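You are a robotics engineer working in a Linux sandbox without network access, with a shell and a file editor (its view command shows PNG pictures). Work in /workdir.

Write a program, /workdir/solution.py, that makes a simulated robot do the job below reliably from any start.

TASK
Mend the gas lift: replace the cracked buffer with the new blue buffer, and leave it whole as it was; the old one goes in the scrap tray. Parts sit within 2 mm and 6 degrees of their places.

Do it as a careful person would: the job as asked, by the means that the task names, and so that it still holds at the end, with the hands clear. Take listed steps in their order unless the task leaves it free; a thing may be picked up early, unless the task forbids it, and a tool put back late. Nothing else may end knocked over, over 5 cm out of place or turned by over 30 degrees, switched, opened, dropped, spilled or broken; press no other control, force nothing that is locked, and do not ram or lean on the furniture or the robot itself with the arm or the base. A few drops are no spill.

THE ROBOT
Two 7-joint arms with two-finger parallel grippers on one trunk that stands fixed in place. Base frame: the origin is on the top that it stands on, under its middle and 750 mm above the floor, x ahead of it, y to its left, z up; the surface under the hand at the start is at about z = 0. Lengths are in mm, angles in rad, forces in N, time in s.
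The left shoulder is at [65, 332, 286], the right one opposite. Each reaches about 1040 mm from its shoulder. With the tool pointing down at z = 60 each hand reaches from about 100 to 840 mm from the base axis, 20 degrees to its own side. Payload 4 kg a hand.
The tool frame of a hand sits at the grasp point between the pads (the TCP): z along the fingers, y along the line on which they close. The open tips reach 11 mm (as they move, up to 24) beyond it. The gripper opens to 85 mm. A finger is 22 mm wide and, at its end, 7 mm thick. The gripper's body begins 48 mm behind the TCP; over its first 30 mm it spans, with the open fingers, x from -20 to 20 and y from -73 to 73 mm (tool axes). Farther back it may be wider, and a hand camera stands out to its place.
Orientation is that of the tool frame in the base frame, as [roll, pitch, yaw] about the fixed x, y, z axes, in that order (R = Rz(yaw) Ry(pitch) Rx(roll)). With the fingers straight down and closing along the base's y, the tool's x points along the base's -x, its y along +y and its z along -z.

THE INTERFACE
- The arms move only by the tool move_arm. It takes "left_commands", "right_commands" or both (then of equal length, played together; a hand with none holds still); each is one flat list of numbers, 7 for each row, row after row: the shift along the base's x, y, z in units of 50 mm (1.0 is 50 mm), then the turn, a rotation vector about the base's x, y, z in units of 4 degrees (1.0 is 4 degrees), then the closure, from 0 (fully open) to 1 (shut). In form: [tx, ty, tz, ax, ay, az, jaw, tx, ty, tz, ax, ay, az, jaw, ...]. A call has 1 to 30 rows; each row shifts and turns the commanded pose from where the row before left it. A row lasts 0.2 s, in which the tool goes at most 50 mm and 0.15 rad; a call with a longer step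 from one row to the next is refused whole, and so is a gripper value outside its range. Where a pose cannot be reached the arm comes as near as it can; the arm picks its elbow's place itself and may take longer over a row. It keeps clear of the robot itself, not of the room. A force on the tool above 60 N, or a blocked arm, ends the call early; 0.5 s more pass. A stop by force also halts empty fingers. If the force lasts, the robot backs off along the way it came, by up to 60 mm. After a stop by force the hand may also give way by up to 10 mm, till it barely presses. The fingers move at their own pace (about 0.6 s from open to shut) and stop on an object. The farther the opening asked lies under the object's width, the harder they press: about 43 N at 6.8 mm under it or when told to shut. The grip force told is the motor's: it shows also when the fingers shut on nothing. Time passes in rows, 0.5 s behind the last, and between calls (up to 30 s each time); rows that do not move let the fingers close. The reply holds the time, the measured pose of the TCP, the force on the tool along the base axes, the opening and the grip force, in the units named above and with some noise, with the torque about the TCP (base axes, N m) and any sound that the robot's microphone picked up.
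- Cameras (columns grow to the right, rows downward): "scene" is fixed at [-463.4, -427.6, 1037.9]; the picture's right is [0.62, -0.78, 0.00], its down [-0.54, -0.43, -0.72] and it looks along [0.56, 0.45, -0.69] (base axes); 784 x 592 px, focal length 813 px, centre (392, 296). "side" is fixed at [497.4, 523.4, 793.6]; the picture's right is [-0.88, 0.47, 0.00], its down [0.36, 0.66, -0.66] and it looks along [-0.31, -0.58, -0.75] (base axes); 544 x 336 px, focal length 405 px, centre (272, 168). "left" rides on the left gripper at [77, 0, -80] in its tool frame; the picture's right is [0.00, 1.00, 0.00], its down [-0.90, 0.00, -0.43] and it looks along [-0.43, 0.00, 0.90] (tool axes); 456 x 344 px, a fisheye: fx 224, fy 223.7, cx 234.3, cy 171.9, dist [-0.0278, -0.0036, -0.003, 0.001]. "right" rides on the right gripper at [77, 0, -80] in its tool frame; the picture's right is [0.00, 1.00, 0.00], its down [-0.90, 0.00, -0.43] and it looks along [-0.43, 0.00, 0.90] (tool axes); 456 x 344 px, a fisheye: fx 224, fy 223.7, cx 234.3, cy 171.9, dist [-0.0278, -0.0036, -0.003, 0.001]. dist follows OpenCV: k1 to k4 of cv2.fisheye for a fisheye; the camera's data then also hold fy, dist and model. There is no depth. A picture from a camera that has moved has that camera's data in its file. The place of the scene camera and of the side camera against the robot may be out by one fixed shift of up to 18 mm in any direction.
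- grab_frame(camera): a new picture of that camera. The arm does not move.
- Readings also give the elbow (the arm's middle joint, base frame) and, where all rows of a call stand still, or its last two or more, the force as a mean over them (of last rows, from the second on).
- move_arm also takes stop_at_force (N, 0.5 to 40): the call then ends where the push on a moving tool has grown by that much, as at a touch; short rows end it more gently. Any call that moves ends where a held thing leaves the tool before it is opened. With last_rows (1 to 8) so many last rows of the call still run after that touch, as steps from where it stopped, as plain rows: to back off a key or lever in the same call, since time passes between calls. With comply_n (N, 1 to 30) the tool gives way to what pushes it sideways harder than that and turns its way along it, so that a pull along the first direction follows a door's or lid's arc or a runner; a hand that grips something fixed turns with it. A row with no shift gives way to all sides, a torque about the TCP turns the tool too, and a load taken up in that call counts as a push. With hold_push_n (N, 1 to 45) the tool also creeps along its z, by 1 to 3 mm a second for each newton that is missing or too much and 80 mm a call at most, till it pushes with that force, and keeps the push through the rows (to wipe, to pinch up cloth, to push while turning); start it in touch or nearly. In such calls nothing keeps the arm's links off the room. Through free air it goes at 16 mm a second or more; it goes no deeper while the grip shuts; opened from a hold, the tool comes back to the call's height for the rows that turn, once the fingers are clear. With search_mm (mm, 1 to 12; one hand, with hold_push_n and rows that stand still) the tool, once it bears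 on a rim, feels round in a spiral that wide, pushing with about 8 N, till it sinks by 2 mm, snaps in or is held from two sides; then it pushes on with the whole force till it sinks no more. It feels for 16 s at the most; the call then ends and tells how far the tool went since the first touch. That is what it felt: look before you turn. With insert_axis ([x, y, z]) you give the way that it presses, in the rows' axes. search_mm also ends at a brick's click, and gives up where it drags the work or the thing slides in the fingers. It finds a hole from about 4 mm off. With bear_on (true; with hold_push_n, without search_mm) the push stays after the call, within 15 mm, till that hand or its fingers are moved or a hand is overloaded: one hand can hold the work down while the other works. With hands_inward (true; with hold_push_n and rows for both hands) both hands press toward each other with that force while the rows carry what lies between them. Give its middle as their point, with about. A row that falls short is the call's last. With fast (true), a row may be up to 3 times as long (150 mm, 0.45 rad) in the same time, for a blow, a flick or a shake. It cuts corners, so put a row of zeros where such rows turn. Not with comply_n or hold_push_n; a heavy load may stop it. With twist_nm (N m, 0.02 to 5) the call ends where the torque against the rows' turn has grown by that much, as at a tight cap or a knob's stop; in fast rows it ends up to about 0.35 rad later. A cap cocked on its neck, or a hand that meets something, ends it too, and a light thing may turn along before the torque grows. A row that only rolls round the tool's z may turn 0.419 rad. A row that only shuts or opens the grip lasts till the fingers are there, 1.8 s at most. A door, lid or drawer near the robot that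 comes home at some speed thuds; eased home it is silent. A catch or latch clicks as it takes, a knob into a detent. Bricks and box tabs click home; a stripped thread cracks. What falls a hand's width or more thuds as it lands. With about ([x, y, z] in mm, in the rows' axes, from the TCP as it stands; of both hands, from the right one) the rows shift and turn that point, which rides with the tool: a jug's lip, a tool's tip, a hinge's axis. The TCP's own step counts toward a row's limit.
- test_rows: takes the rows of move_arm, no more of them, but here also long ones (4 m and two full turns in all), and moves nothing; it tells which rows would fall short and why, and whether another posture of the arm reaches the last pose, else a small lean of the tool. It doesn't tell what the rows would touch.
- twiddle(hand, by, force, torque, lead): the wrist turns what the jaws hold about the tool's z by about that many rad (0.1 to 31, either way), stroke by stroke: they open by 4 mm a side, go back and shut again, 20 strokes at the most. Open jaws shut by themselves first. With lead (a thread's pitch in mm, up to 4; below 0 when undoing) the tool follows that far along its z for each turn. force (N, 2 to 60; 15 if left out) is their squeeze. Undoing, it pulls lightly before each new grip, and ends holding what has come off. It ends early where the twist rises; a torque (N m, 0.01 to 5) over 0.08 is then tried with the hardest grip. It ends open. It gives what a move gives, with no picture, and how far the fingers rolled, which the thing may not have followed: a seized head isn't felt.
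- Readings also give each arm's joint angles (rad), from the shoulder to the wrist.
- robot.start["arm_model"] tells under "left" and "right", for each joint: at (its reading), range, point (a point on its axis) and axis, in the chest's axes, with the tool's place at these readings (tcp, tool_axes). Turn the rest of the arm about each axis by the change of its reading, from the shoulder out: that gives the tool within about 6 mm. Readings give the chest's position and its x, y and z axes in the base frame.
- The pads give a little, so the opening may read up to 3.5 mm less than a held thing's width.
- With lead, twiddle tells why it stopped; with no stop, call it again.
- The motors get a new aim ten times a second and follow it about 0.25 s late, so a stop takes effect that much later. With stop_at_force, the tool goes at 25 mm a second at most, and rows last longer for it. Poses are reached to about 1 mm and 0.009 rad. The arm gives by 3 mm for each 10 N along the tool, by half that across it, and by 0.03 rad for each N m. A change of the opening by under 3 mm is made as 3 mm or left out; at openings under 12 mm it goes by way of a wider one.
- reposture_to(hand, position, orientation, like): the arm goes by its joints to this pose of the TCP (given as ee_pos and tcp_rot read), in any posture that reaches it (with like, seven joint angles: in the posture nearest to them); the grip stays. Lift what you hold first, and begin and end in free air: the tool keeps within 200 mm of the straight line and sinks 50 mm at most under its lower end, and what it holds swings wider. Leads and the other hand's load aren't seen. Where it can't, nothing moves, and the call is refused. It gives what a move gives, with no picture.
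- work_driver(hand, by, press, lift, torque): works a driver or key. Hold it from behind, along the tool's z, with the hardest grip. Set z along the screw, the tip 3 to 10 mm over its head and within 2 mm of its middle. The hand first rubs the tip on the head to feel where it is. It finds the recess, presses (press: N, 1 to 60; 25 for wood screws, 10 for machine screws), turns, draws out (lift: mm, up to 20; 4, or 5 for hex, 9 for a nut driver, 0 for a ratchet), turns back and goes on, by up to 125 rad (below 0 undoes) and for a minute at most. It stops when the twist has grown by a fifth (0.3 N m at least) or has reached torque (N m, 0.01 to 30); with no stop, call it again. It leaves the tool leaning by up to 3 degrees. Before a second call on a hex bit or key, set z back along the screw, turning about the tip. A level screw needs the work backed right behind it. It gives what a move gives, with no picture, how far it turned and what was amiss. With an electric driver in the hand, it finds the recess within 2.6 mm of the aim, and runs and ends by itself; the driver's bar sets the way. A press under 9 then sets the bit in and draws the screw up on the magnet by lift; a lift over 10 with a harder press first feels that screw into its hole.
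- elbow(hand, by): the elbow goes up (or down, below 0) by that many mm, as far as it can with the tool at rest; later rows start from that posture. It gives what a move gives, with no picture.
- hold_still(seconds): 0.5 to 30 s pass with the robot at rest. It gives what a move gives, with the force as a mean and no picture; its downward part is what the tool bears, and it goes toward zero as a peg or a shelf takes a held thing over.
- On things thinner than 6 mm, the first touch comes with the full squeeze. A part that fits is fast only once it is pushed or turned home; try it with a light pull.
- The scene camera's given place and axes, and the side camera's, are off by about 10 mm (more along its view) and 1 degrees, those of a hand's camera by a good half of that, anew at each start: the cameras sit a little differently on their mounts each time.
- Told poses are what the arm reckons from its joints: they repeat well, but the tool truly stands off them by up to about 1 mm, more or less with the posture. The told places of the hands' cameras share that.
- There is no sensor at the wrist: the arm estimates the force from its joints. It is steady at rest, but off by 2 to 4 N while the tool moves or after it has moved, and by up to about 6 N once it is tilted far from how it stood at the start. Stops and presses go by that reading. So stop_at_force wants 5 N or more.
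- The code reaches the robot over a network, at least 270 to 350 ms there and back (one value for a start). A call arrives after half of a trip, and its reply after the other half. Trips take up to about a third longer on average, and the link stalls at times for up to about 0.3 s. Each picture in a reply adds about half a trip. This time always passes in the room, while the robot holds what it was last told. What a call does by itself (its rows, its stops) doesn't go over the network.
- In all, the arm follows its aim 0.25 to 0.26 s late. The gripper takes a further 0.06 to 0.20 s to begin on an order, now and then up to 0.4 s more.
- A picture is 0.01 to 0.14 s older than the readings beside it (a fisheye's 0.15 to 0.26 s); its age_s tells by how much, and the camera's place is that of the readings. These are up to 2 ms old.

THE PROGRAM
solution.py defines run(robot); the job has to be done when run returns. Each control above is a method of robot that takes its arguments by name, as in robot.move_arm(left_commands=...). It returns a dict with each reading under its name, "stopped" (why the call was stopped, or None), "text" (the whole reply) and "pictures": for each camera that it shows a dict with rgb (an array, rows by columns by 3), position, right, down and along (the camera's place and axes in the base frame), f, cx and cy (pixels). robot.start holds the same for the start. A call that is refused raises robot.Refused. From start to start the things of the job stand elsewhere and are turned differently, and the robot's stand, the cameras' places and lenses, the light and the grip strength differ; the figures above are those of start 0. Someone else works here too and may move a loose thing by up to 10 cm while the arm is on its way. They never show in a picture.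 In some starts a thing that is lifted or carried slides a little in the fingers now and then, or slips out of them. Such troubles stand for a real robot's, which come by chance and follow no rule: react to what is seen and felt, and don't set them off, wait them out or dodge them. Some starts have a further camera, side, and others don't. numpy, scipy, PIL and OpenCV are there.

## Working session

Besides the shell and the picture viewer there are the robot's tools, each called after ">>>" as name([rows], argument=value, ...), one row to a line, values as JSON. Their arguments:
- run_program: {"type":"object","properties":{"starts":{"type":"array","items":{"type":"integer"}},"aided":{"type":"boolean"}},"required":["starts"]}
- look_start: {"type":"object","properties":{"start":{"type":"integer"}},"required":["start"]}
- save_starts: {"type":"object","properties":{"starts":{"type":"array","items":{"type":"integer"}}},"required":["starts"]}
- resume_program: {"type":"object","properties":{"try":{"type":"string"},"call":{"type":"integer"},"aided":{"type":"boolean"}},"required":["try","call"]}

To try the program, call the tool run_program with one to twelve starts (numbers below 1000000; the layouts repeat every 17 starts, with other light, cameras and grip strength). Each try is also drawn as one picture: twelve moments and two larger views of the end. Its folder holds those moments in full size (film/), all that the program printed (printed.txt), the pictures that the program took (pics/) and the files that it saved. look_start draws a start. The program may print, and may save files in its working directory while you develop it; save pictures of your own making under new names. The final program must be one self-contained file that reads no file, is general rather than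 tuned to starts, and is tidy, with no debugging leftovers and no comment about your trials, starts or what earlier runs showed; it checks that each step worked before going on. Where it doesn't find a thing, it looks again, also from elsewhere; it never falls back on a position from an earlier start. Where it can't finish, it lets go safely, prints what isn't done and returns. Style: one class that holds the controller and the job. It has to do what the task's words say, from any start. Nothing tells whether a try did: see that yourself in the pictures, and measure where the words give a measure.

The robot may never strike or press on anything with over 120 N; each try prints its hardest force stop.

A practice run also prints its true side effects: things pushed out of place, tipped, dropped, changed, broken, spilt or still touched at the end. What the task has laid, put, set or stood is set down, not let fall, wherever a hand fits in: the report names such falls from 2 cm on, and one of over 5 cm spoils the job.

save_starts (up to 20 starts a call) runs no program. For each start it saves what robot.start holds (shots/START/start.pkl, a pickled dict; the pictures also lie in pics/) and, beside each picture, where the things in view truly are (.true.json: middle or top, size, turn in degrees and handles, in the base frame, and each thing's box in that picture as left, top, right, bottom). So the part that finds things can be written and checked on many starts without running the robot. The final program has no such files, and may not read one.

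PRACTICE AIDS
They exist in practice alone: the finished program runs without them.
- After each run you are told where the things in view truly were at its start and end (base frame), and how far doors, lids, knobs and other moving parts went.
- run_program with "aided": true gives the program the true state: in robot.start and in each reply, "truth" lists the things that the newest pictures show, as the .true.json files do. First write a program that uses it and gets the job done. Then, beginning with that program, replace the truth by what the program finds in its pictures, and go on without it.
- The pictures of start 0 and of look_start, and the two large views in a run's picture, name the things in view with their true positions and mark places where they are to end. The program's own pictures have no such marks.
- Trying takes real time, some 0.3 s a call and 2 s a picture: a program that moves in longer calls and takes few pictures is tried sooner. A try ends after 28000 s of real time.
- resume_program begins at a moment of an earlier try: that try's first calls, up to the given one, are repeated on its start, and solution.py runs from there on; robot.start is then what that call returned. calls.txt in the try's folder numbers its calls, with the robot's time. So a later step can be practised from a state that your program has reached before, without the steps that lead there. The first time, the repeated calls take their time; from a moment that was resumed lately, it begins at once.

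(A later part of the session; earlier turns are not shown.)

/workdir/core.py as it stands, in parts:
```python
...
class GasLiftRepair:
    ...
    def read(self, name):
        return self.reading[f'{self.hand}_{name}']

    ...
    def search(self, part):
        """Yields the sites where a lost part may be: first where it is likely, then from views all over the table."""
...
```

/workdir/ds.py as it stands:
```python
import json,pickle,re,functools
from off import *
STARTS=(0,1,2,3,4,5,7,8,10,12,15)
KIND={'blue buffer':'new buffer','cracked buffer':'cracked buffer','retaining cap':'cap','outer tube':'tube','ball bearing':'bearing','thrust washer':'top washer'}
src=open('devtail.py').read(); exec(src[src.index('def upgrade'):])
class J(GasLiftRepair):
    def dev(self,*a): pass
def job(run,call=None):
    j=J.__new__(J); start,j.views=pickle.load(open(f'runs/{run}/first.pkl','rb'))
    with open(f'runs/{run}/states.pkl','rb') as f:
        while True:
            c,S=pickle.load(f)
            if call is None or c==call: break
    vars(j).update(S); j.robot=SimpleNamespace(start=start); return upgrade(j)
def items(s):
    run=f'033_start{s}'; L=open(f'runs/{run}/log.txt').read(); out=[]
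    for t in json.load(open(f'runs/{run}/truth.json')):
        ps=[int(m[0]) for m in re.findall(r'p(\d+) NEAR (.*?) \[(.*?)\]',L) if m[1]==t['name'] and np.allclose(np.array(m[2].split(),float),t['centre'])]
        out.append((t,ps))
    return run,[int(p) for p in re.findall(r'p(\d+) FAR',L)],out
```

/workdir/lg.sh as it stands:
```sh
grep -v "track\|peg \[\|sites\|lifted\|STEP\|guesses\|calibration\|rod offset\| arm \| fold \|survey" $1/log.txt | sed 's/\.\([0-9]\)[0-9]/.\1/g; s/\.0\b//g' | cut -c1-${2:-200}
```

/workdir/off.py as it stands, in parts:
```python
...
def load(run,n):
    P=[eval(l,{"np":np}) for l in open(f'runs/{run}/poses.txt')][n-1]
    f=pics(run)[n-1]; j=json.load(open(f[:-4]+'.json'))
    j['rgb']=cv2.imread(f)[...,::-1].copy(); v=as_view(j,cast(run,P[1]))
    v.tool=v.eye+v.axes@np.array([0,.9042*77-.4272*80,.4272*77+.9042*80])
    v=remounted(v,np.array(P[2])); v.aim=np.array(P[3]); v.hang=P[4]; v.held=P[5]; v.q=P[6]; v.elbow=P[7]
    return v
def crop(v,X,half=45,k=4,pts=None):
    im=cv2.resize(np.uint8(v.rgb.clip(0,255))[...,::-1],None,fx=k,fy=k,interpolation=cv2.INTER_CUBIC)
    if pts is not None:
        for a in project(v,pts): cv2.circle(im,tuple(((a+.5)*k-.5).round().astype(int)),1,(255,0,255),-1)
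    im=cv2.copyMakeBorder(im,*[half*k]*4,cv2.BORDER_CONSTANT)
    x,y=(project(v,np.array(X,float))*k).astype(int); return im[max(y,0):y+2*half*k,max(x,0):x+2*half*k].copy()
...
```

>>> resume_program(try="043_start34", call=115, aided=true)

```text
start 34: the program ran to its end; ended at 260 s after 26 calls; force stops 0; side effects: gl bearing is still touched; picture: runs/046_start34/film.png
truly, at the start (base frame, mm): gas lift stand middle [309.0, 57.0, 105.0], turned -92.0 degrees; blue buffer middle [189.0, -187.0, 18.0], turned 158.0 degrees; outer tube middle [309.0, 57.0, 130.0], turned -92.0 degrees; thrust washer middle [309.0, 57.0, 197.0], turned -92.0 degrees; retaining cap middle [309.0, 57.0, 206.0], turned -92.0 degrees; scrap top [188.0, 229.0, 4.0], turned -104.0 degrees; gas lift leaflet middle [530.0, -26.0, 133.0], turned -100.0 degrees; peg board middle [253.0, -142.0, 13.0], turned -89.0 degrees
truly, at the end (base frame, mm): gas lift stand middle [309.0, 57.0, 105.0], turned -92.0 degrees; blue buffer middle [189.0, -187.0, 18.0], turned 158.0 degrees; thrust washer middle [309.0, 58.0, 181.0], turned -93.0 degrees; ball bearing middle [309.0, 57.0, 201.0], turned -93.0 degrees; thrust washer middle [323.0, -191.0, 24.0], turned -93.0 degrees; outer tube middle [348.0, 217.0, 66.0], turned -93.0 degrees; thrust washer middle [312.0, -141.0, 19.0], turned -93.0 degrees; retaining cap middle [324.0, -190.0, 16.0], turned -93.0 degrees; cracked buffer middle [309.0, 57.0, 171.0], turned -93.0 degrees; scrap top [188.0, 229.0, 4.0], turned -104.0 degrees; gas lift leaflet middle [530.0, -26.0, 133.0], turned -100.0 degrees; scrap tray middle [188.0, 229.0, 15.0], turned -104.0 degrees; peg board middle [253.0, -142.0, 13.0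], turned -89.0 degrees; orange work t-shirt middle [133.0, 642.0, 44.0], its own corners (two of the hem, then the upper outer ends) [[141.0, 548.0, 3.0], [115.0, 652.0, 2.0], [261.0, 561.0, 12.0], [73.0, 573.0, 1.0]], the middle of its top edge [165.0, 752.0, 5.0], 12% lying open
```

```bash
cd /workdir && grep -h "WHERE\|TEXT" runs/046_start34/log.txt | cut -c1-260
```

```text
216 c109 p0 WHERE resumed [308.20 57.50 224.10 -0.30 0.00] 21.10 [0.4, 0.7, -1.1] thrust washer [309.0, 57.0, 197.0] 0 -93.00 ball bearing [309.0, 57.0, 201.0] 0 -93.00 cracked buffer [309.0, 57.0, 187.0] 0 -93.00
218 c112 p0 WHERE lifted 16 [308.20 57.50 223.50 -0.30 0.00] 21.10 [0.6, 0.3, -1.0] thrust washer [309.0, 57.0, 196.0] 0 -93.00 ball bearing [309.0, 57.0, 200.0] 0 -93.00 cracked buffer [309.0, 57.0, 186.0] 0 -93.00
218 c115 p0 WHERE waited [308.20 57.50 223.50 -0.30 0.00] 21.10 [0.6, 0.3, -1.0] thrust washer [309.0, 57.0, 181.0] 0 -93.00 ball bearing [309.0, 57.0, 200.0] 0 -93.00 cracked buffer [309.0, 57.0, 171.0] 0 -93.00
237 c120 p0 WHERE released [308.20 57.50 207.50 -0.30 0.00] 33.60 [-0.2, -0.5, 0.5] thrust washer [309.0, 57.0, 181.0] 0 -93.00 ball bearing [309.0, 57.0, 185.0] 0 -92.00 cracked buffer [309.0, 57.0, 171.0] 0 -93.00
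245 c124 p0 WHERE lifted 16 [308.20 57.50 223.50 -0.30 0.00] 21.10 [-0.4, -0.4, -1.6] thrust washer [309.0, 57.0, 197.0] 0 -92.00 ball bearing [309.0, 57.0, 201.0] 0 -92.00 cracked buffer [309.0, 57.0, 171.0] 0 -93.00
252 c129 p0 WHERE released [308.20 57.50 207.50 -0.30 0.00] 33.60 [-1.3, 0.1, 1.2] thrust washer [309.0, 58.0, 181.0] 0 -93.00 ball bearing [309.0, 58.0, 185.0] 0 -93.00 cracked buffer [309.0, 57.0, 171.0] 0 -93.00
259 c133 p0 WHERE lifted 16 [308.20 57.50 223.50 -0.30 0.00] 21.10 [-1.0, -0.7, -0.4] thrust washer [309.0, 58.0, 181.0] 0 -93.00 ball bearing [309.0, 57.0, 201.0] 0 -93.00 cracked buffer [309.0, 57.0, 171.0] 0 -93.00
```

```bash
cd /workdir
python3 - <<'E'
import re,glob,numpy as np
for f in sorted(glob.glob('runs/043_*/log.txt')):
    L=open(f).read().split('\n'); out=[]
    for i,l in enumerate(L):
        if 'in hand tube' in l:
            w=l.split(); t=next(x for x in L[i:] if ' touch ' in x); s=next((x for x in L[i:] if 'sight tube' in x),'')
            yaw=float(next(x for x in L[:i][::-1] if 'plan tube' in x).split()[-2])
            m=re.search(r'sight tube (\S+) \[(.*?)\]',s); o=np.array(m[2].split(),float) if m else np.zeros(2)
            c,sn=np.cos(yaw),np.sin(yaw)
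            out.append('%5s %5s t%-12s off %4.1f %4.1f'%(w[6][:-1],w[7][:-1],t.split('touch ')[1],o[0]*c+o[1]*sn,-o[0]*sn+o[1]*c))
    u=re.search(r'sight upper washer (\S+) (\[.*?\]) (\S+)',open(f).read())
    print(f[14:16],' | '.join(out),'W',u[2],u[3])
S={}
for f in sorted(glob.glob('runs/0[234][0389]_*/log.txt')):
    for m in re.finditer(r'sight (.*?) seat \[(.*?)\] (\S+) (\S+)',open(f).read()): S.setdefault(m[1],[]).append((np.linalg.norm(np.array(m[2].split(),float)),float(m[3]),float(m[4]),f[5:16]))
for k,v in S.items():
    a=np.array([x[:3] for x in v if x[3] not in('043_start32','043_start34')]); print(k,len(a),'off',np.percentile(a[:,0],[50,95,100]).round(1),'score',np.percentile(a[:,1],[0,5,50]).round(2),'col',np.percentile(a[:,2],[0,5,50]).round(2))
print([x[:3] for x in S['lower washer'] if x[3] in('043_start32','043_start34')][:8])
E
```

```text
31   0.9   0.2 t[1.30]       off  0.8 -0.2 |   1.3  -0.0 t[-0.10]      off -0.9  0.4 |  -0.0   0.2 t[-19.60 -0.60] off -0.2  0.2 W [-0.10 -0.30] 0.51
32  -2.8   0.9 t[4.20]       off  5.8 -1.1 |  -3.3   0.5 t[3.60]       off  3.4 -0.3 W [4.60 -2.75] 0.47
33   0.9  -0.5 t[0.70]       off -0.2  1.0 |   0.7  -0.4 t[-0.00]      off -0.7  0.0 |   0.1  -0.2 t[-18.70 0.30] off -0.6  0.1 W [-0.50 -0.10] 0.57
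34   0.0   0.0 t[0.80]       off -0.3 -1.7 |   0.7   0.0 t[-0.30]      off  1.0  0.1 W [-1.05 -1.25] 0.48
35   1.3  -0.2 t[0.70]       off  0.0  0.9 |   1.9  -0.2 t[-0.30]      off -2.2  0.8 W [0.45 1.00] 0.45
36   1.5   0.4 t[0.30]       off -0.6  0.1 |   2.1   0.3 t[-0.00]      off -0.8 -0.1 W [-0.85 1.75] 0.44
37   1.3  -0.2 t[0.30]       off  0.6 -0.4 |  -0.4   0.0 t[-0.10]      off  0.4 -0.8 |   0.5  -0.2 t[-18.80 0.20] off -0.6  0.0 W [-0.30 -0.65] 0.44
38   1.4   0.3 t[0.70]       off -0.9 -0.2 |   0.2   0.2 t[0.30]       off -1.1  0.3 |   0.2   0.2 t[-3.20 15.80] off -0.2  0.1 W [-0.10 -0.10] 0.56
39   1.0   0.2 t[0.80]       off -0.3  0.4 |   0.6   0.3 t[-0.10]      off -1.1  0.5 |  -0.4   0.3 t[-2.20 16.80] off -0.3 -0.5 W [0.85 -0.30] 0.49
40   2.2   0.0 t[0.10]       off -1.7  1.0 |   1.1   0.8 t[-0.20]      off -2.5  1.0 W [-4.25 1.20] 0.19
41   1.2   0.1 t[0.70]       off  0.9 -0.3 |   0.3   0.0 t[0.90]       off  0.8 -0.5 |   0.7  -0.4 t[-3.10 15.90] off -0.7 -0.7 W [-0.70 -0.10] 0.54
42   2.0   0.0 t[0.90]       off -0.3  0.5 |   1.1  -0.1 t[-0.10]      off -1.0 -0.4 |   0.0  -0.3 t[-19.00 -0.00] off -0.3  0.5 W [-0.65 0.65] 0.52
cap 64 off [0.6 1.1 4.2] score [0.32 0.41 0.49] col [0.   0.98 1.  ]
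top washer 63 off [0.4 1.  1. ] score [0.3  0.54 0.6 ] col [0.04 1.   1.  ]
tube 61 off [0.4 0.8 1.5] score [0.55 0.57 0.64] col [0.79 1.   1.  ]
bearing 66 off [1.2 3.4 4.2] score [0.07 0.18 0.25] col [0.   0.   0.74]
lower washer 59 off [0.7 1.3 3. ] score [0.04 0.27 0.34] col [0.   0.97 1.  ]
cracked buffer 35 off [0.8 1.3 3.9] score [0.05 0.2  0.31] col [0.   0.   0.82]
new buffer 22 off [0.6 1.1 1.2] score [0.31 0.33 0.36] col [0.77 0.81 0.82]
upper washer 53 off [1.9 3.9 3.9] score [0.07 0.16 0.24] col [0.   0.09 0.25]
[(np.float64(3.7124789561693143), 0.02, 0.73), (np.float64(3.534119409414459), 0.26, 0.68), (np.float64(2.4545875417267156), -0.01, 0.8), (np.float64(3.8639358172723313), 0.24, 0.67), (np.float64(4.720169488482378), 0.02, 0.66), (np.float64(4.354595273960601), 0.25, 0.65), (np.float64(5.0990195135927845), 0.07, 0.92), (np.float64(3.8275318418009276), 0.26, 0.65)]
```

```bash
cd /workdir && sh lg.sh runs/043_start35 150 | grep -B7 -A3 "slipped" | cut -d' ' -f1-; echo; sh lg.sh runs/043_start36 150 | sed 's/np.float64//' | awk '/grip bearing/{n++} n>=2' | grep -v "sight bearing 0\|sight bearing 9 .* 0\.[01] " | head -60
```

```text
382 c192 p35 touch [-28.9 0.1]
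382 c192 p35 down 0 0.1 -28.9 [1.4, -0.8, 0.4]
387 c195 p36 sight lower washer seat [0.2 0.2] 0.3 1
387 c196 p36 plan bearing 0.6 [214.1 -212.5 35.2 -0 0] [328.1 -81.7 208.2 -0 0]
393 c199 p37 sight bearing 9 [0.2 0.2] 0.4 0.8
400 c202 p37 grip bearing 21.2 42.9 [0.2, -2.1, -0.5] [0.4 0.2 -0.1] [0, np.float64(0.001592652916484073)]
409 c207 p38 in hand bearing 0.2 0 0.3 21.2
411 c208 p38 MISHAP the bearing slipped out of the fingers 10.1 [327.9 -81.9 255.2 -0 0]
415 c211 p39 TEXT heard: thud
418 c216 p41 sight bearing seat [-3 0.4] 0.1 0
423 c220 p42 sight bearing 9 [-4.7 -5.2] 0 1

497 c251 p47 grip bearing 21.3 32.8 [1.2, -1.1, 3.2] [0.9 0.5 -0.1] [0, (0.333732690583756)]
505 c255 p47 TEXT heard: thud
505 c255 p47 TEXT stopped in row 13 (left hand): the held thing left the tool; the commanded pose is now the measured one
505 c255 p47 MISHAP the bearing slipped out of the fingers 15.3 [224.8 288.5 262 -2.2 0]
512 c263 p50 sight bearing seat [2.8 3] 0.1 0
518 c267 p51 sight bearing 9 [0.2 2.8] 0 1
565 c315 p58 MISHAP the bearing was not found 85.2 [264.1 103.8 280 -2.2 0]
574 c323 p61 sight bearing seat [3.6 2.2] 0.1 0
580 c327 p62 sight bearing 9 [3.1 -7.3] 0 1
592 c335 p64 sight bearing 4 [-4.1 -2.4] 0 0
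610 c347 p67 sight bearing 4 [-3 -4.7] 0.3 0.9
610 c348 p67 plan bearing 5 [354.9 416.5 29.5 -0.9 0] [181.8 83.7 34.5 -2.2 0]
618 c352 p68 sight bearing 4 [4.8 3.6] 0.1 0.3
618 c352 p68 MISHAP the bearing is not where it was 32.7 [354.9 416.5 83.5 -0.9 0]
634 c361 p71 sight bearing 4 [-4.3 0.3] 0.3 1
634 c362 p71 plan bearing 5.3 [354.6 416.8 29.5 -3 0] [182.4 84.2 34.5 -2.2 0]
642 c366 p72 sight bearing 4 [-1.8 3.5] 0.3 0.9
652 c369 p72 grip bearing 20.1 20.6 [0.7, -1.2, 3.2] [0.4 -0.4 0.2] [0, (0.333732690583756)]
662 c373 p72 TEXT heard: thud
662 c373 p72 TEXT stopped in row 19 (left hand): the held thing left the tool; the commanded pose is now the measured one
662 c373 p72 MISHAP the bearing slipped out of the fingers 14.7 [181.4 84.2 244.2 -2.2 0]
670 c381 p75 sight bearing 9 [-3.7 4.8] 0.2 0.8
670 c382 p75 plan bearing 0 [180.3 90.3 34.5 -2.2 0] [184 85.4 34.5 -2.2 0]
677 c386 p76 sight bearing 9 [3 0] 0.2 0.8
685 c389 p76 grip bearing 19.5 19.1 [1.2, -2, 2.5] [0.1 0.1 -0.1] [0, (0.333732690583756)]
692 c394 p77 in hand bearing -0.5 0 0.2 19.5
697 c396 p77 touch [-0.1]
704 c403 p78 plan bearing 0.1 [179.5 85.1 34.5 -2.4 0] [225 289.4 207.5 -2.2 0]
717 c409 p79 grip bearing 19.5 19.3 [0.8, -1.1, 2.5] [0.9 -0 -0.5] [0, (0.228898145259702)]
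726 c414 p80 in hand bearing -1.4 0.3 0.3 19.5
731 c416 p80 touch [-0.4 26.6]
731 c416 p80 down 0 26.6 -0.4 [-0.1, -1.8, 2.2]
748 c417 p80 TEXT the left tool went since the first touch: [8.9, 0.7, -1.1]
750 c418 p80 touch [-1.8 25.2]
752 c419 p80 touch [-1.6 25.4]
752 c419 p80 down 1 25.4 -1.6 [1.1, -0.5, 0.9]
769 c420 p80 TEXT the left tool went since the first touch: [7.5, -4.8, 0]
771 c421 p80 touch [-1.6 25.4]
773 c422 p80 touch [-1.4 25.6]
773 c422 p80 down 2 25.6 -1.4 [0.6, -0.7, 0.7]
773 c422 p80 MISHAP the bearing did not go down to its place 19.5 [239.2 280.5 233.1 -2.2 0]
776 c426 p82 plan bearing 0 None [182.5 84.4 34.5 -2.2 0]
781 c429 p83 in hand bearing -0.8 -0.1 0.2 19.5
787 c431 p83 touch [-0.8]
794 c438 p84 plan bearing 0 [183.5 89.6 34.5 -2.2 0] [224.8 288.6 207.5 -2.2 0]
798 c441 p85 sight bearing 9 [-1.5 -3.9] 0.2 0.8
805 c444 p85 grip bearing 19.2 21.8 [0.9, -1.4, 3.1] [0.5 0.1 0.2] [0, (0.228898145259702)]
814 c449 p86 in hand bearing 0.1 -0.1 0.2 19.2
819 c451 p86 touch [0.2 27.2]
819 c451 p86 down 0 27.2 0.2 [0.6, -2, 1.6]
837 c452 p86 TEXT the left tool went since the first touch: [5.2, -6.7, -1.8]
838 c453 p86 touch [-1.4 25.6]
840 c454 p86 touch [-1 26]
840 c454 p86 down 1 26 -1 [1, -1.6, 1.5]
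852 c455 p86 TEXT the left tool went since the first touch: [3, -10.5, -0.3]
854 c456 p86 touch [-1.5 25.5]
856 c457 p86 touch [-1.4 25.6]
856 c457 p86 down 2 25.6 -1.4 [1.2, -1.1, 0.3]
856 c457 p86 MISHAP the bearing did not go down to its place 19.2 [229.5 270 233.1 -2.2 0]
858 c461 p88 plan bearing 0 None [182.5 84.4 34.5 -2.2 0]
```

```bash
cd /workdir && for r in 027 028 029 030 033 043; do grep -H "slipped" runs/${r}_*/log.txt | grep MISHAP | sed 's/runs.//; s/.log.txt//; s/out of the fingers//; s/MISHAP the//' | cut -c1-100; done; grep -h "in hand" runs/028_*/log.txt runs/029_*/log.txt runs/030_*/log.txt runs/043_*/log.txt | awk '{n=NF; a=$(n-3); if (a>3.2||a<-3.2) print}' | cut -c1-80 | head -20; python3 - <<'E'
from ds import *
ims=[]
for run,ps in (('043_start36',(47,48,67,72,76,77)),('043_start36',(78,79,80,85,86,91))):
    for p in ps:
        v=load(run,p); X=v.tool-[0,0,24] if v.held else np.r_[v.tool[:2],12]; ims.append(crop(v,X,28,4))
cv2.imwrite('v/a.png',np.vstack([np.hstack(ims[:6]),np.hstack(ims[6:])]))
E
```

```text
028_start19:451 c225 p42  bearing slipped  14.80 [207.30 201.90 261.60 -2.30 0.00]
028_start20:407 c204 p37  bearing slipped  14.40 [243.26 -92.10 262.70 0.00 0.00]
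028_start21:334 c173 p31  new buffer slipped  15.20 [440.70 -322.70 265.50 1.57 0.00]
028_start23:260 c134 p25  lower washer slipped  19.60 [319.78 106.50 215.70 -0.20 0.00]
033_start2:156 c86 p17  bearing slipped 
043_start35:411 c208 p38  bearing slipped  10.10 [327.96 -81.95 255.26 -0.00 0.07]
043_start36:79 c45 p9  cap slipped  12.90 [149.90 0.70 263.90 -2.20 0.00]
043_start36:505 c255 p47  bearing slipped  15.30 [224.85 288.53 262.00 -2.20 0.00]
043_start36:662 c373 p72  bearing slipped  14.70 [181.40 84.28 244.20 -2.20 0.00]
043_start42:231 c116 p22  bearing slipped  14.10 [346.70 110.99 262.70 -0.20 0.00]
75 c46 p10 in hand cap -5.01 2.05 0.19 19.20
71 c46 p10 in hand cap -5.70 -1.19 0.26 19.20
187 c107 p20 in hand tube -3.31 0.54 0.36 48.30
242 c140 p27 in hand bearing -5.52 0.07 0.28 21.60
238 c130 p26 in hand bearing -10.14 -0.38 0.25 21.10
253 c141 p29 in hand bearing -9.94 -0.37 0.26 21.10
268 c152 p32 in hand bearing -9.87 0.07 0.28 21.10
283 c163 p35 in hand bearing -9.75 -0.31 0.27 21.10
297 c174 p38 in hand bearing -7.02 -2.18 0.25 21.10
312 c185 p41 in hand bearing -6.59 1.67 0.24 21.10
327 c196 p44 in hand bearing -6.39 -2.20 0.24 21.10
342 c207 p47 in hand bearing -7.03 -1.98 0.24 21.10
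77 c46 p10 in hand cap -3.90 2.11 0.20 19.20
```

View /workdir/v/a.png

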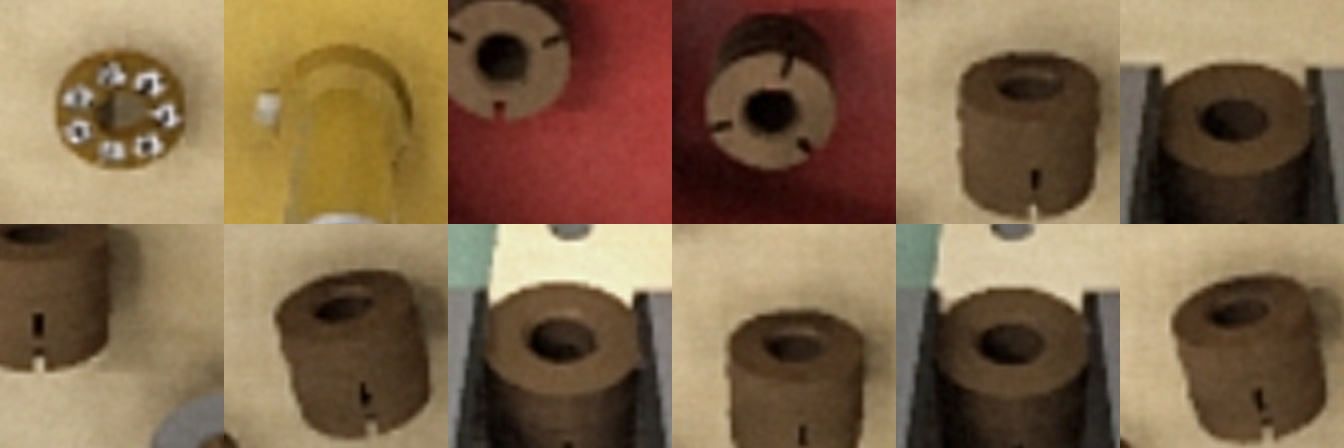

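```bash
cd /workdir && python3 - <<'E'
import re,glob,numpy as np,collections
D=collections.defaultdict(list)
for f in sorted(glob.glob('runs/02[89]_*/log.txt')+glob.glob('runs/03[03]_*/log.txt')+glob.glob('runs/043_*/log.txt')):
    L=open(f).read().split('\n')
    for i,l in enumerate(L):
        m=re.search(r'in hand ([a-z ]+?) (-?\d\S*) (\S+) (\S+)',l)
        if not m: continue
        t=None
        for x in L[i+1:i+14]:
            if ' touch [' in x: t=float(re.search(r'\[(.*?)\]',x)[1].split()[-1])
            if 'sight' in x or 'MISHAP' in x or 'STEP' in x: break
        if t is not None: D[m[1]].append((t,float(m[2]),f[5:16]))
for k,v in D.items():
    t=np.array([x[0] for x in v]); print(k,len(t),np.percentile(t,[5,50,90]).round(1),[(x[0],x[1],x[2][:3]+x[2][9:]) for x in v if abs(x[0]-np.median(t))>1.6 and '043_start34' not in x[2]][:14])
E
```

```text
cap 105 [-2.6  0.4  3.6] [(-1.8, -1.77, '02821'), (-2.3, 3.35, '02823'), (-2.3, 7.76, '02823'), (-2.3, 3.01, '02823'), (-2.2, 4.18, '02823'), (-2.3, 3.18, '02823'), (-2.4, 3.25, '02823'), (7.1, -0.97, '02823'), (-2.4, 3.21, '02823'), (9.5, -1.19, '02823'), (-2.4, 3.74, '02823'), (8.4, -0.69, '02825'), (-2.4, 4.83, '02825'), (-2.4, 4.36, '02825')]
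top washer 52 [-0.4  0.2  0.9] [(10.9, 1.07, '04338')]
tube 85 [-0.5  0.3  1.1] [(4.2, -2.84, '04332'), (3.6, -3.31, '04332'), (17.5, -0.47, '04339')]
bearing 64 [-0.8  0.1 19.4] [(25.23, -1.9, '02820'), (4.6, 0.11, '02823'), (24.9, -0.73, '02823'), (-1.6, 1.27, '02823'), (19.5, -0.58, '04332'), (19.3, -5.52, '04332'), (25.6, -1.44, '04336'), (25.6, 0.12, '04336'), (25.5, -1.3, '04336')]
lower washer 45 [-0.6 -0.1  0.5] [(6.6, 0.64, '04338')]
cracked buffer 23 [-1.7  0.2  0.4] [(-1.8, 1.5, '02820'), (-2.07, 1.51, '02823')]
new buffer 37 [-1.4  0.6 46.9] [(47.1, 1.24, '02821'), (46.6, 0.7, '02821'), (-1.3, 1.28, '02821'), (47.1, -0.38, '02821'), (-2.9, 2.3, '02821'), (47.1, 0.26, '02821'), (47.1, 0.05, '02821'), (46.0, 1.21, '02821'), (-1.6, 2.3, '02821'), (46.5, 0.73, '02821'), (-1.1, 1.1, '02821'), (46.8, 0.11, '02821'), (45.44, 0.95, '02827'), (44.9, 1.3, '02828')]
upper washer 25 [-0.8  0.1  0.8] []
```

```bash
cd /workdir && wc -l core.py && sed -n 1,420p core.py
```

```text
1340 core.py
"""Mend a gas lift: strip it, swap its cracked buffer for the blue one and build it up again.

One arm does the job. A pose is (x, y, z, yaw, lean): fingers down, turned about the vertical and
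leaning about the line on which they close. Lengths are in mm, angles in rad, forces in N.
"""
import re
from types import SimpleNamespace

import cv2
import numpy as np
from scipy.optimize import least_squares
from scipy.spatial.transform import Rotation

UP = np.array([0., 0., 1.])
RISE = np.array([0., 0., 1., 0., 0.])

FULL_OPENING = 85.
FINGER = 24.                    # fingertips beyond the tool point
UPPER_ARM, FOREARM = 421., 314.
WRIST = 309.5                   # wrist behind the tool point
REACH = 258., 718.              # easy range of the distance from shoulder to wrist
GIVE = .55                      # by which the arm yields to a steady push, per newton
HAND = np.array([               # spheres round the hand, in the tool frame: x, y, z, radius
    [82, 0, -88, 36], [0, 45, -55, 32], [0, -45, -55, 32], [0, 0, -110, 50], [50, 25, -148, 36], [50, -25, -148, 36],
    [0, 0, -170, 50], [0, 0, -240, 52], [0, 0, -310, 65]], float)
CAMERA = np.array([77., 0., -80.])
FINGER_ROW = 195                # the fingers show below this row of a hand camera's picture

ROD_TOP = 209.
PLATE_TOP = 14.
BOARD_TOP = 9.
PEG_SEAT, PEG_TOP = 18., 25.
TRAY_FLOOR, TRAY_RIM = 4., 30.
HOVER = 28.                     # gap under a part, or under the fingertips, when looking
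CRUISE = 260., 355.             # range of heights for crossing the table
FLAT_LEAN = .15                 # upright fingers ride over a washer that lies flat; their corners pinch it
PATIENCE = 40                   # steps spent on one part before giving up; a mishap counts as four

# From the top down: colour, radius, bore radius, height, seat on the rod, tool point above the underside,
# greatest lean of the tool.
PARTS = {
    'cap': ('red', 10., 0., 14., 199., 26.5, .45),
    'top washer': ('steel', 13., 5., 2., 196., 20.5, .15),
    'tube': ('black', 25., 0., 127., 65., 127., .3),
    'upper washer': ('steel', 13., 5., 2., 188., 20.3, .15),
    'bearing': ('brass', 11., 5., 6., 182., 25.5, .15),
    'lower washer': ('steel', 13., 5., 2., 180., 19.5, .15),
    'cracked buffer': ('brown', 11., 4.5, 18., 162., 28., .45),
    'new buffer': ('blue', 11., 4.5, 18., 162., 28., .45),
}

METALS = 'steel', 'brass'
TABLE_TOP = 117, 137, 120       # its red, green and blue in white light

# Ranges of hue, saturation and value.
COLOURS = {
    'yellow': ((35, 58), (.47, 1), (.3, 1)),
    'wood': ((28, 58), (.17, .47), (.45, 1)),
    'green': ((80, 170), (.08, .5), (.25, 1)),
    'red': ((-15, 13), (.33, 1), (.18, 1)),
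    'blue': ((200, 240), (.42, 1), (.2, 1)),
    'brown': ((16, 36), (.3, .7), (.1, .6)),
    'brass': ((15, 60), (.15, 1), (.25, 1)),
    'steel': ((-60, 300), (0, .17), (.22, 1)),
    'black': ((-60, 300), (0, .5), (0, .33)),
}


def heading(angle):
    return np.stack([np.cos(angle), np.sin(angle)], -1)


def spin(angle):
    return np.array([[np.cos(angle), -np.sin(angle)], [np.sin(angle), np.cos(angle)]])


def at_height(xy, z):
    xy = np.asarray(xy, float)
    return np.concatenate([xy, np.broadcast_to(z, xy.shape[:-1])[..., None]], -1)


def grid(centre, span, step):
    steps = np.arange(-span, span + step / 2, step)
    return np.asarray(centre, float)[:2] + np.stack(np.meshgrid(steps, steps, indexing='ij'), -1)


def beyond(slab, xy):
    """How far points lie outside the outline of the stand's plate, the board or the tray."""
    return (abs((xy - slab.pose[:2]) @ spin(slab.pose[2])) - slab.half).max(-1)


def distances(free):
    """For each cell of a 5 mm grid, the distance to the nearest one that isn't free."""
    return 5 * cv2.distanceTransform(np.pad(np.uint8(free), 1), cv2.DIST_L2, 5)[1:-1, 1:-1]


def tool_axes(pose):
    return Rotation.from_euler('ZY', pose[3:5]).as_matrix() * [-1, 1, -1]


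def colour_cast(picture):
    """A camera's gains for red, green and blue, judged by the green table top."""
    rgb = np.float32(picture['rgb'])
    hue, saturation, value = cv2.split(cv2.cvtColor(rgb / 255, cv2.COLOR_RGB2HSV))
    gains = np.median(rgb[(hue > 70) & (hue < 190) & (saturation > .07) & (value > .25)], 0) / TABLE_TOP
    return np.float32(gains / gains.mean())


def as_view(picture, cast):
    return SimpleNamespace(
        rgb=np.float32(picture['rgb']) / cast, eye=np.array(picture['position'], float),
        axes=np.array([picture[axis] for axis in ('right', 'down', 'along')], float).T,
        focal=np.array([picture['f'], picture.get('fy', picture['f'])]),
        middle=np.array([picture['cx'], picture['cy']]),
        dist=picture['dist'] if picture.get('model') == 'fisheye' else None)


def remounted(view, mount):
    """The view with its camera shifted and turned in its own axes."""
    return SimpleNamespace(**{**vars(view), 'eye': view.eye + view.axes @ mount[:3],
                              'axes': view.axes @ Rotation.from_rotvec(mount[3:6]).as_matrix()})


def project(view, points):
    local = (points - view.eye) @ view.axes
    radius = np.hypot(local[..., 0], local[..., 1]) + 1e-9
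    angle = np.minimum(np.arctan2(radius, local[..., 2]), 1.4)
    spread = np.tan(angle) if view.dist is None else angle * np.polyval([*view.dist[::-1], 1], angle ** 2)
    return view.middle + view.focal * local[..., :2] * (spread / radius)[..., None]


def clear_line(eye, point, obstacles):
    """By how much a line of sight passes the nearest of some upright cylinders."""
    way, offsets = (eye - point)[:2], obstacles[:, :2] - point[:2]
    under_top = (obstacles[:, 3] - point[2]) / (eye[2] - point[2])
    along = np.minimum(offsets @ way / (way @ way + 1e-9), under_top).clip(0, 1)
    return (np.linalg.norm(along[:, None] * way - offsets, axis=1) - obstacles[:, 2]).min()


def sample(image, pixels, how=cv2.INTER_CUBIC):
    pixels = pixels.astype(np.float32)
    return cv2.remap(image, pixels[..., 0], pixels[..., 1], how)


def coloured(view, colour):
    smooth = cv2.GaussianBlur(view.rgb / 255, (0, 0), .7)
    hsv = cv2.cvtColor(smooth, cv2.COLOR_RGB2HSV)
    hsv[..., 0] = (hsv[..., 0] + 60) % 360 - 60
    low, high = np.array(COLOURS[colour]).T
    return ((hsv >= low) & (hsv <= high)).all(-1).astype(np.float32)


def tinted(view, weights):
    return cv2.GaussianBlur(view.rgb @ np.float32(weights), (0, 0), .6)


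def colour_map(views, colour, points):
    """For each point, the share of the views that see it in this colour."""
    votes = seen = 0
    for view in views:
        pixels = project(view, points)
        votes = votes + sample(coloured(view, colour), pixels, cv2.INTER_LINEAR)
        seen = seen + sample(np.float32(view.rgb.max(-1) > 45), pixels, cv2.INTER_LINEAR)
    return np.float32(votes / np.maximum(seen, 1))


def find_square(views, thing):
    """Rough (x, y, turn) of a flat square of one colour anywhere on the table, and a score up to 1."""
    cells = grid((350, 0), 760, 4)
    shares = colour_map(views, thing.colour, at_height(cells, thing.top))
    best = -1, None
    for turn in np.radians(np.arange(0, 90, 5)):
        outside = abs(grid((0, 0), 180, 4) @ spin(turn)).max(-1) - thing.half.mean()
        inside, around = outside < -4, (outside > 6) & (outside < 26)
        kernel = np.float32(inside / inside.sum() - around / around.sum())
        scores = cv2.filter2D(shares, -1, kernel, borderType=cv2.BORDER_CONSTANT)
        if scores.max() > best[0]:
            best = scores.max(), np.r_[cells.reshape(-1, 2)[scores.argmax()], turn]
    return best[1], best[0]


def traced(view, points, outward):
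    """Pixels of points on level rims, and the rims' outward normals in the picture."""
    pixels, ahead = project(view, np.array([points, points + .1 * np.cross(UP, outward)]))
    normals = (ahead - pixels)[..., ::-1] * [-1, 1]
    return pixels, normals / np.linalg.norm(normals, axis=-1, keepdims=True)


def silhouette(view, rim, outward, bottom, top):
    facing = ((view.eye[:2] - rim) * outward).sum(1) > 0
    return traced(view, at_height(rim, np.where(facing, bottom, top)), at_height(outward, 0))


def slab_outline(view, pose, half, top):
    sides = np.repeat(heading(np.arange(4) * np.pi / 2), 24, 0)
    along = np.tile(np.linspace(-.92, .92, 24), 4)[:, None] * sides @ spin(np.pi / 2)
    turn = spin(pose[2]).T
    return silhouette(view, pose[:2] + (sides + along) * half @ turn, sides @ turn, 0, top)


def round_outline(view, xy, radius, bottom, top):
    outward = heading(np.linspace(0, 2 * np.pi, 60, endpoint=False))
    return silhouette(view, xy + radius * outward, outward, bottom, top)


def find_edges(field, pixels, normals, reach):
    """Where the field falls most steeply along each normal, whether clearly so, and whether in view."""
    steps = np.arange(-reach - 1, reach + 1.01, .25)
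    profile = sample(field, pixels[:, None] + steps[:, None] * normals[:, None])
    fall = profile[:, :-8] - profile[:, 8:]
    strength = fall.max(1)
    near_peak = abs(np.arange(fall.shape[1]) - fall.argmax(1)[:, None]) <= 6
    weight = np.maximum(fall - .6 * strength[:, None], 0) * near_peak
    offset = weight @ steps[4:-4] / (weight.sum(1) + 1e-9)
    half = np.array(field.shape[::-1]) / 2
    in_view = (abs(pixels - half) < half - 5).all(1) & (np.linalg.norm(pixels - half, axis=1) < .92 * half[0])
    clear = strength > max(12, .4 * np.percentile(strength, 80))
    return pixels + offset[:, None] * normals, clear & in_view, in_view


def fit_outlines(fields, outlines, guess, spread, reaches):
    """Parameters that lay outlines(parameters) on the fields' edges, and the share of points that fit."""
    guess, spread = np.array(guess, float), np.array(spread, float)
    step = np.zeros(len(guess))
    for reach in reaches:
        lines = outlines(guess + step * spread)
        found = [find_edges(field, *line, reach) for field, line in zip(fields, lines)]
        targets, clear, in_view = (np.concatenate(column) for column in zip(*found))
        normals = np.concatenate([line[1] for line in lines])

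        def misses(trial):
            pixels = np.concatenate([line[0] for line in outlines(guess + trial * spread)])
            return np.r_[((pixels - targets) * normals).sum(1)[clear], .3 * trial]

        result = least_squares(misses, step, loss='cauchy', f_scale=max(.4, reach / 8), max_nfev=12)
        step = result.x
    fitting = (abs(result.fun[:clear.sum()]) < 1).sum()
    return guess + step * spread, fitting / max(in_view.sum(), len(in_view) / 2)


def rim_scores(view, centres, rims):
    """How well edges in the picture follow level circles (radius, height, all round?) about each centre."""
    image = cv2.GaussianBlur(view.rgb, (0, 0), .5)
    middle = centres.mean(0)
    points, outward = [], []
    for radius, height, all_round in rims:
        ways = at_height(heading(np.linspace(0, 2 * np.pi, 48 if radius > 6 else 24, endpoint=False)), 0)
        ways = ways[all_round | (ways @ (view.eye - middle) > radius)]
        points.append(radius * ways + height * UP)
        outward.append(ways)
    points = np.concatenate(points)
    normals = traced(view, middle + points, np.concatenate(outward))[1]
    pixels = project(view, centres[:, None] + points)
    across, along = (np.linalg.norm(sample(image, pixels + way) - sample(image, pixels - way), axis=-1)
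                     for way in (.7 * normals, .7 * normals[:, ::-1] * [-1, 1]))
    return ((across - along) / (across + along + 20)).mean(1)


def match_rims(view, xy, z, rims, span):
    """The best place within span of xy for a round thing whose underside is at z, and its score."""
    for reach, step in ((span, .75), (.8, .2)):
        centres = at_height(grid(xy, reach, step).reshape(-1, 2), z)
        scores = rim_scores(view, centres, rims)
        xy = centres[scores.argmax(), :2]
    return xy, scores.max()


def find_circles(view, radius, z):
    """The dozen likeliest places in a view for a level circle at this height."""
    cells = grid(view.eye, 360, 1.5)
    plan = sample(view.rgb, project(view, at_height(cells, z)))
    slope = np.gradient(plan, axis=0) + 1j * np.gradient(plan, axis=1)
    edges = (slope ** 2).sum(-1) / ((abs(slope) ** 2).sum(-1) + 60)
    offsets = grid((0, 0), 30, 1.5) @ [1, 1j]
    ring = np.exp(-((abs(offsets) - radius) / 1.3) ** 2 + 2j * np.angle(offsets))
    scores = cv2.filter2D(edges.real, -1, ring.real) + cv2.filter2D(edges.imag, -1, ring.imag)
    return peaks(cells, scores, 0)


def find_blobs(view, part):
    """The dozen likeliest places in a view for a patch of a part's colour and size."""
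    cells, size = grid(view.eye, 360, 2), np.sqrt(part.radius * part.height / 2)
    pixels = project(view, at_height(cells, 5 + size))
    plan = sample(coloured(view, part.colour), pixels, cv2.INTER_LINEAR) * (pixels[..., 1] < FINGER_ROW)
    return peaks(cells, cv2.GaussianBlur(plan, (0, 0), .25 * size) - cv2.GaussianBlur(plan, (0, 0), .9 * size), .2)


def peaks(cells, scores, least):
    highest = (scores == cv2.dilate(scores, np.ones((13, 13)))) & (scores > least)
    return cells[highest][np.argsort(-scores[highest])[:12]]


def unit(vectors):
    return vectors / (np.linalg.norm(vectors, axis=-1, keepdims=True) + 1e-9)


def tipped(tip, toward):
    """The axis of a thing that is tipped from upright toward a heading."""
    return at_height(np.sin(tip)[..., None] * heading(toward), np.cos(tip))


def depth(part, axis):
    """How far the lowest point of a part lies under its middle."""
    return part.height / 2 * abs(axis[..., 2]) + part.radius * np.linalg.norm(axis[..., :2], axis=-1)


def shape_scores(view, mask, part, middles, axes, margin):
    """For each pose of a cylinder, by how much a mask is fuller just inside its outline than just outside."""
    around = np.r_[np.linspace(.1, 3.04, 9), np.linspace(3.24, 6.18, 9), [0] * 7, [np.pi] * 7][:, None]
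    along = np.r_[[1] * 9, [-1] * 9, np.tile(np.linspace(-.8, .8, 7), 2)][:, None]
    middles, axes = middles[:, None], axes[:, None]
    rays = unit(middles - view.eye)
    side = unit(np.cross(rays, axes))
    ahead, across = np.cross(side, rays), np.cross(side, axes)
    flatness = (ahead * across).sum(-1, keepdims=True)
    rims = part.radius * (np.cos(around) * side + np.sin(around) * np.sign(flatness) * across)
    outward = margin * unit(np.cos(around) * (abs(flatness) + .01) * side + np.sin(around) * ahead)
    points = middles + rims + part.height / 2 * along * axes
    inside, outside = (sample(mask, project(view, points + way), cv2.INTER_LINEAR) for way in (-outward, outward))
    return (inside - outside).mean(1)


def fit_shape(views, part, xy, ground, tips):
    """The score, middle and axis of a coloured part that rests on ground(xy) near xy, within a range of tips."""
    random = np.random.default_rng(0)
    masks = [cv2.GaussianBlur(coloured(view, part.colour), (0, 0), .8) for view in views]
    size = max(part.radius, part.height / 3)
    poses = np.r_[xy, np.mean(tips), 0] + random.uniform(-1, 1, (5000, 4)) * [size, size, .2, np.pi]
    for scale in np.geomspace(1, .06, 9):
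        poses[:, 2] = poses[:, 2].clip(*tips)
        axes = tipped(poses[:, 2], poses[:, 3])
        lowest = poses[:, :2] - part.height / 2 * axes[:, :2] * (poses[:, 2:3] < 1.55)
        middles = at_height(poses[:, :2], ground(lowest) + depth(part, axes))
        margin = part.radius * max(.3 * scale, .1)
        scores = np.mean([shape_scores(*seen, part, middles, axes, margin) for seen in zip(views, masks)], 0)
        best = np.argsort(-scores)[:60]
        poses = np.repeat(poses[best], 25, 0) + random.normal(0, scale, (1500, 4)) * [.2 * size, .2 * size, .3, .4]
    return scores[best[0]], middles[best[0]], axes[best[0]]


def openness(view, part, middle, axis):
    """Above 1 if the end that an axis points to is the open one. The cap's has a dark hole, the tube's a white bush."""
    side = unit(np.cross(axis, middle - view.eye))
    ways = heading(np.linspace(0, 2 * np.pi, 24)) @ [side, np.cross(axis, side)]
    radii = np.linspace(1, part.radius - 3.5, 10)[:, None, None]
    shades = sample(view.rgb.max(-1), project(view, middle + part.height / 2 * axis + radii * ways))
    if part.name == 'tube':
        return np.median(shades[-3:]) / (1.1 * max(TABLE_TOP))
    darkest, usual = np.percentile(shades, (8, 60))
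    return (usual + 10) / (1.3 * (darkest + 10))


class GasLiftRepair:
    """Drives one arm and its camera through the repair. A step that can't be done raises RuntimeError."""

    def __init__(self, robot):
        self.robot = robot
        self.reading = robot.start
        self.heard = []

        self.hand = self.shoulder = self.other_shoulder = self.untwisted = self.work_yaw = None
        self.aim = self.axes = None             # the commanded pose and its tool axes
        self.opening = FULL_OPENING
        self.held = None
        self.hang = FINGER                      # how far under the tool point the held part ends
        self.grip = None                        # its middle and axis in the tool frame, and its width
        self.random = np.random.default_rng(0)

        self.tool_in_camera = None
        self.mount = np.zeros(6)
        self.casts = {name: colour_cast(robot.start['pictures'][name]) for name in ('left', 'right', 'scene')}
        self.jaw_middles = [0.]
        self.views = []
        self.table = None

        self.stand = self.slab('stand', 'yellow', (1, 0, -1), (70, 70), 12., PLATE_TOP)
        self.board = self.slab('peg board', 'wood', (1, -.7, -.3), (97.5, 97.5), BOARD_TOP, BOARD_TOP)
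        self.tray = self.slab('scrap tray', 'red', (1, -1, 0), (55, 55), 20., TRAY_FLOOR)
        self.slabs = self.stand, self.board, self.tray
        self.rod = None
        self.pegs, self.pins = [], []           # pegs take washers; pins are only in the way
        self.parts = [self.part(name, *details) for name, details in PARTS.items()]
        self.cap, _, self.tube, self.greasy_washer, _, _, self.old_buffer, self.new_buffer = self.parts
        self.covering = self.parts[:-2]

    @staticmethod
    def slab(name, colour, tint, half, top, floor):
        """A flat thing whose outline shows at the height top, and on whose floor parts can rest."""
        return SimpleNamespace(name=name, colour=colour, tint=tint, half=np.array(half, float), top=top, floor=floor,
                               pose=None)

    @staticmethod
    def part(name, colour, radius, bore, height, seat, hang, lean):
        underside, top = (2., 4.) if name == 'bearing' else (0., height)
        rims = [(radius, top, True)]
        if name != 'tube':
            rims.append((radius, underside, False))
        if bore:
            rims.append((bore, top, True))
        ways = heading(np.linspace(0, 2 * np.pi, 24, endpoint=False))
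        face = at_height(np.linspace(.6 * radius * ways, .85 * radius * ways, 3), top)
        return SimpleNamespace(name=name, colour=colour, radius=radius, bore=bore, height=height, seat=seat,
                               hang=hang, lean=lean, rims=rims, face=face, site=None, axis=UP, leads=[], stray=False,
                               trim=0., effort=0)

    @staticmethod
    def site(base, xy, z, top=0., pinned=False):
        """A place for a part's underside, on base or on the table, with a top to clear; a pin's, if pinned."""
        spot = np.array(xy, float) if base is None else (xy - base.pose[:2]) @ spin(base.pose[2])
        return SimpleNamespace(base=base, spot=spot, z=z, top=top, pinned=pinned)

    @staticmethod
    def where(site):
        return site.spot if site.base is None else site.base.pose[:2] + spin(site.base.pose[2]) @ site.spot

    def seat(self, part):
        return self.site(self.stand, self.where(self.rod), part.seat, ROD_TOP, True)

    def is_seat(self, site):
        return site is not None and site.pinned and site.base is self.stand
```

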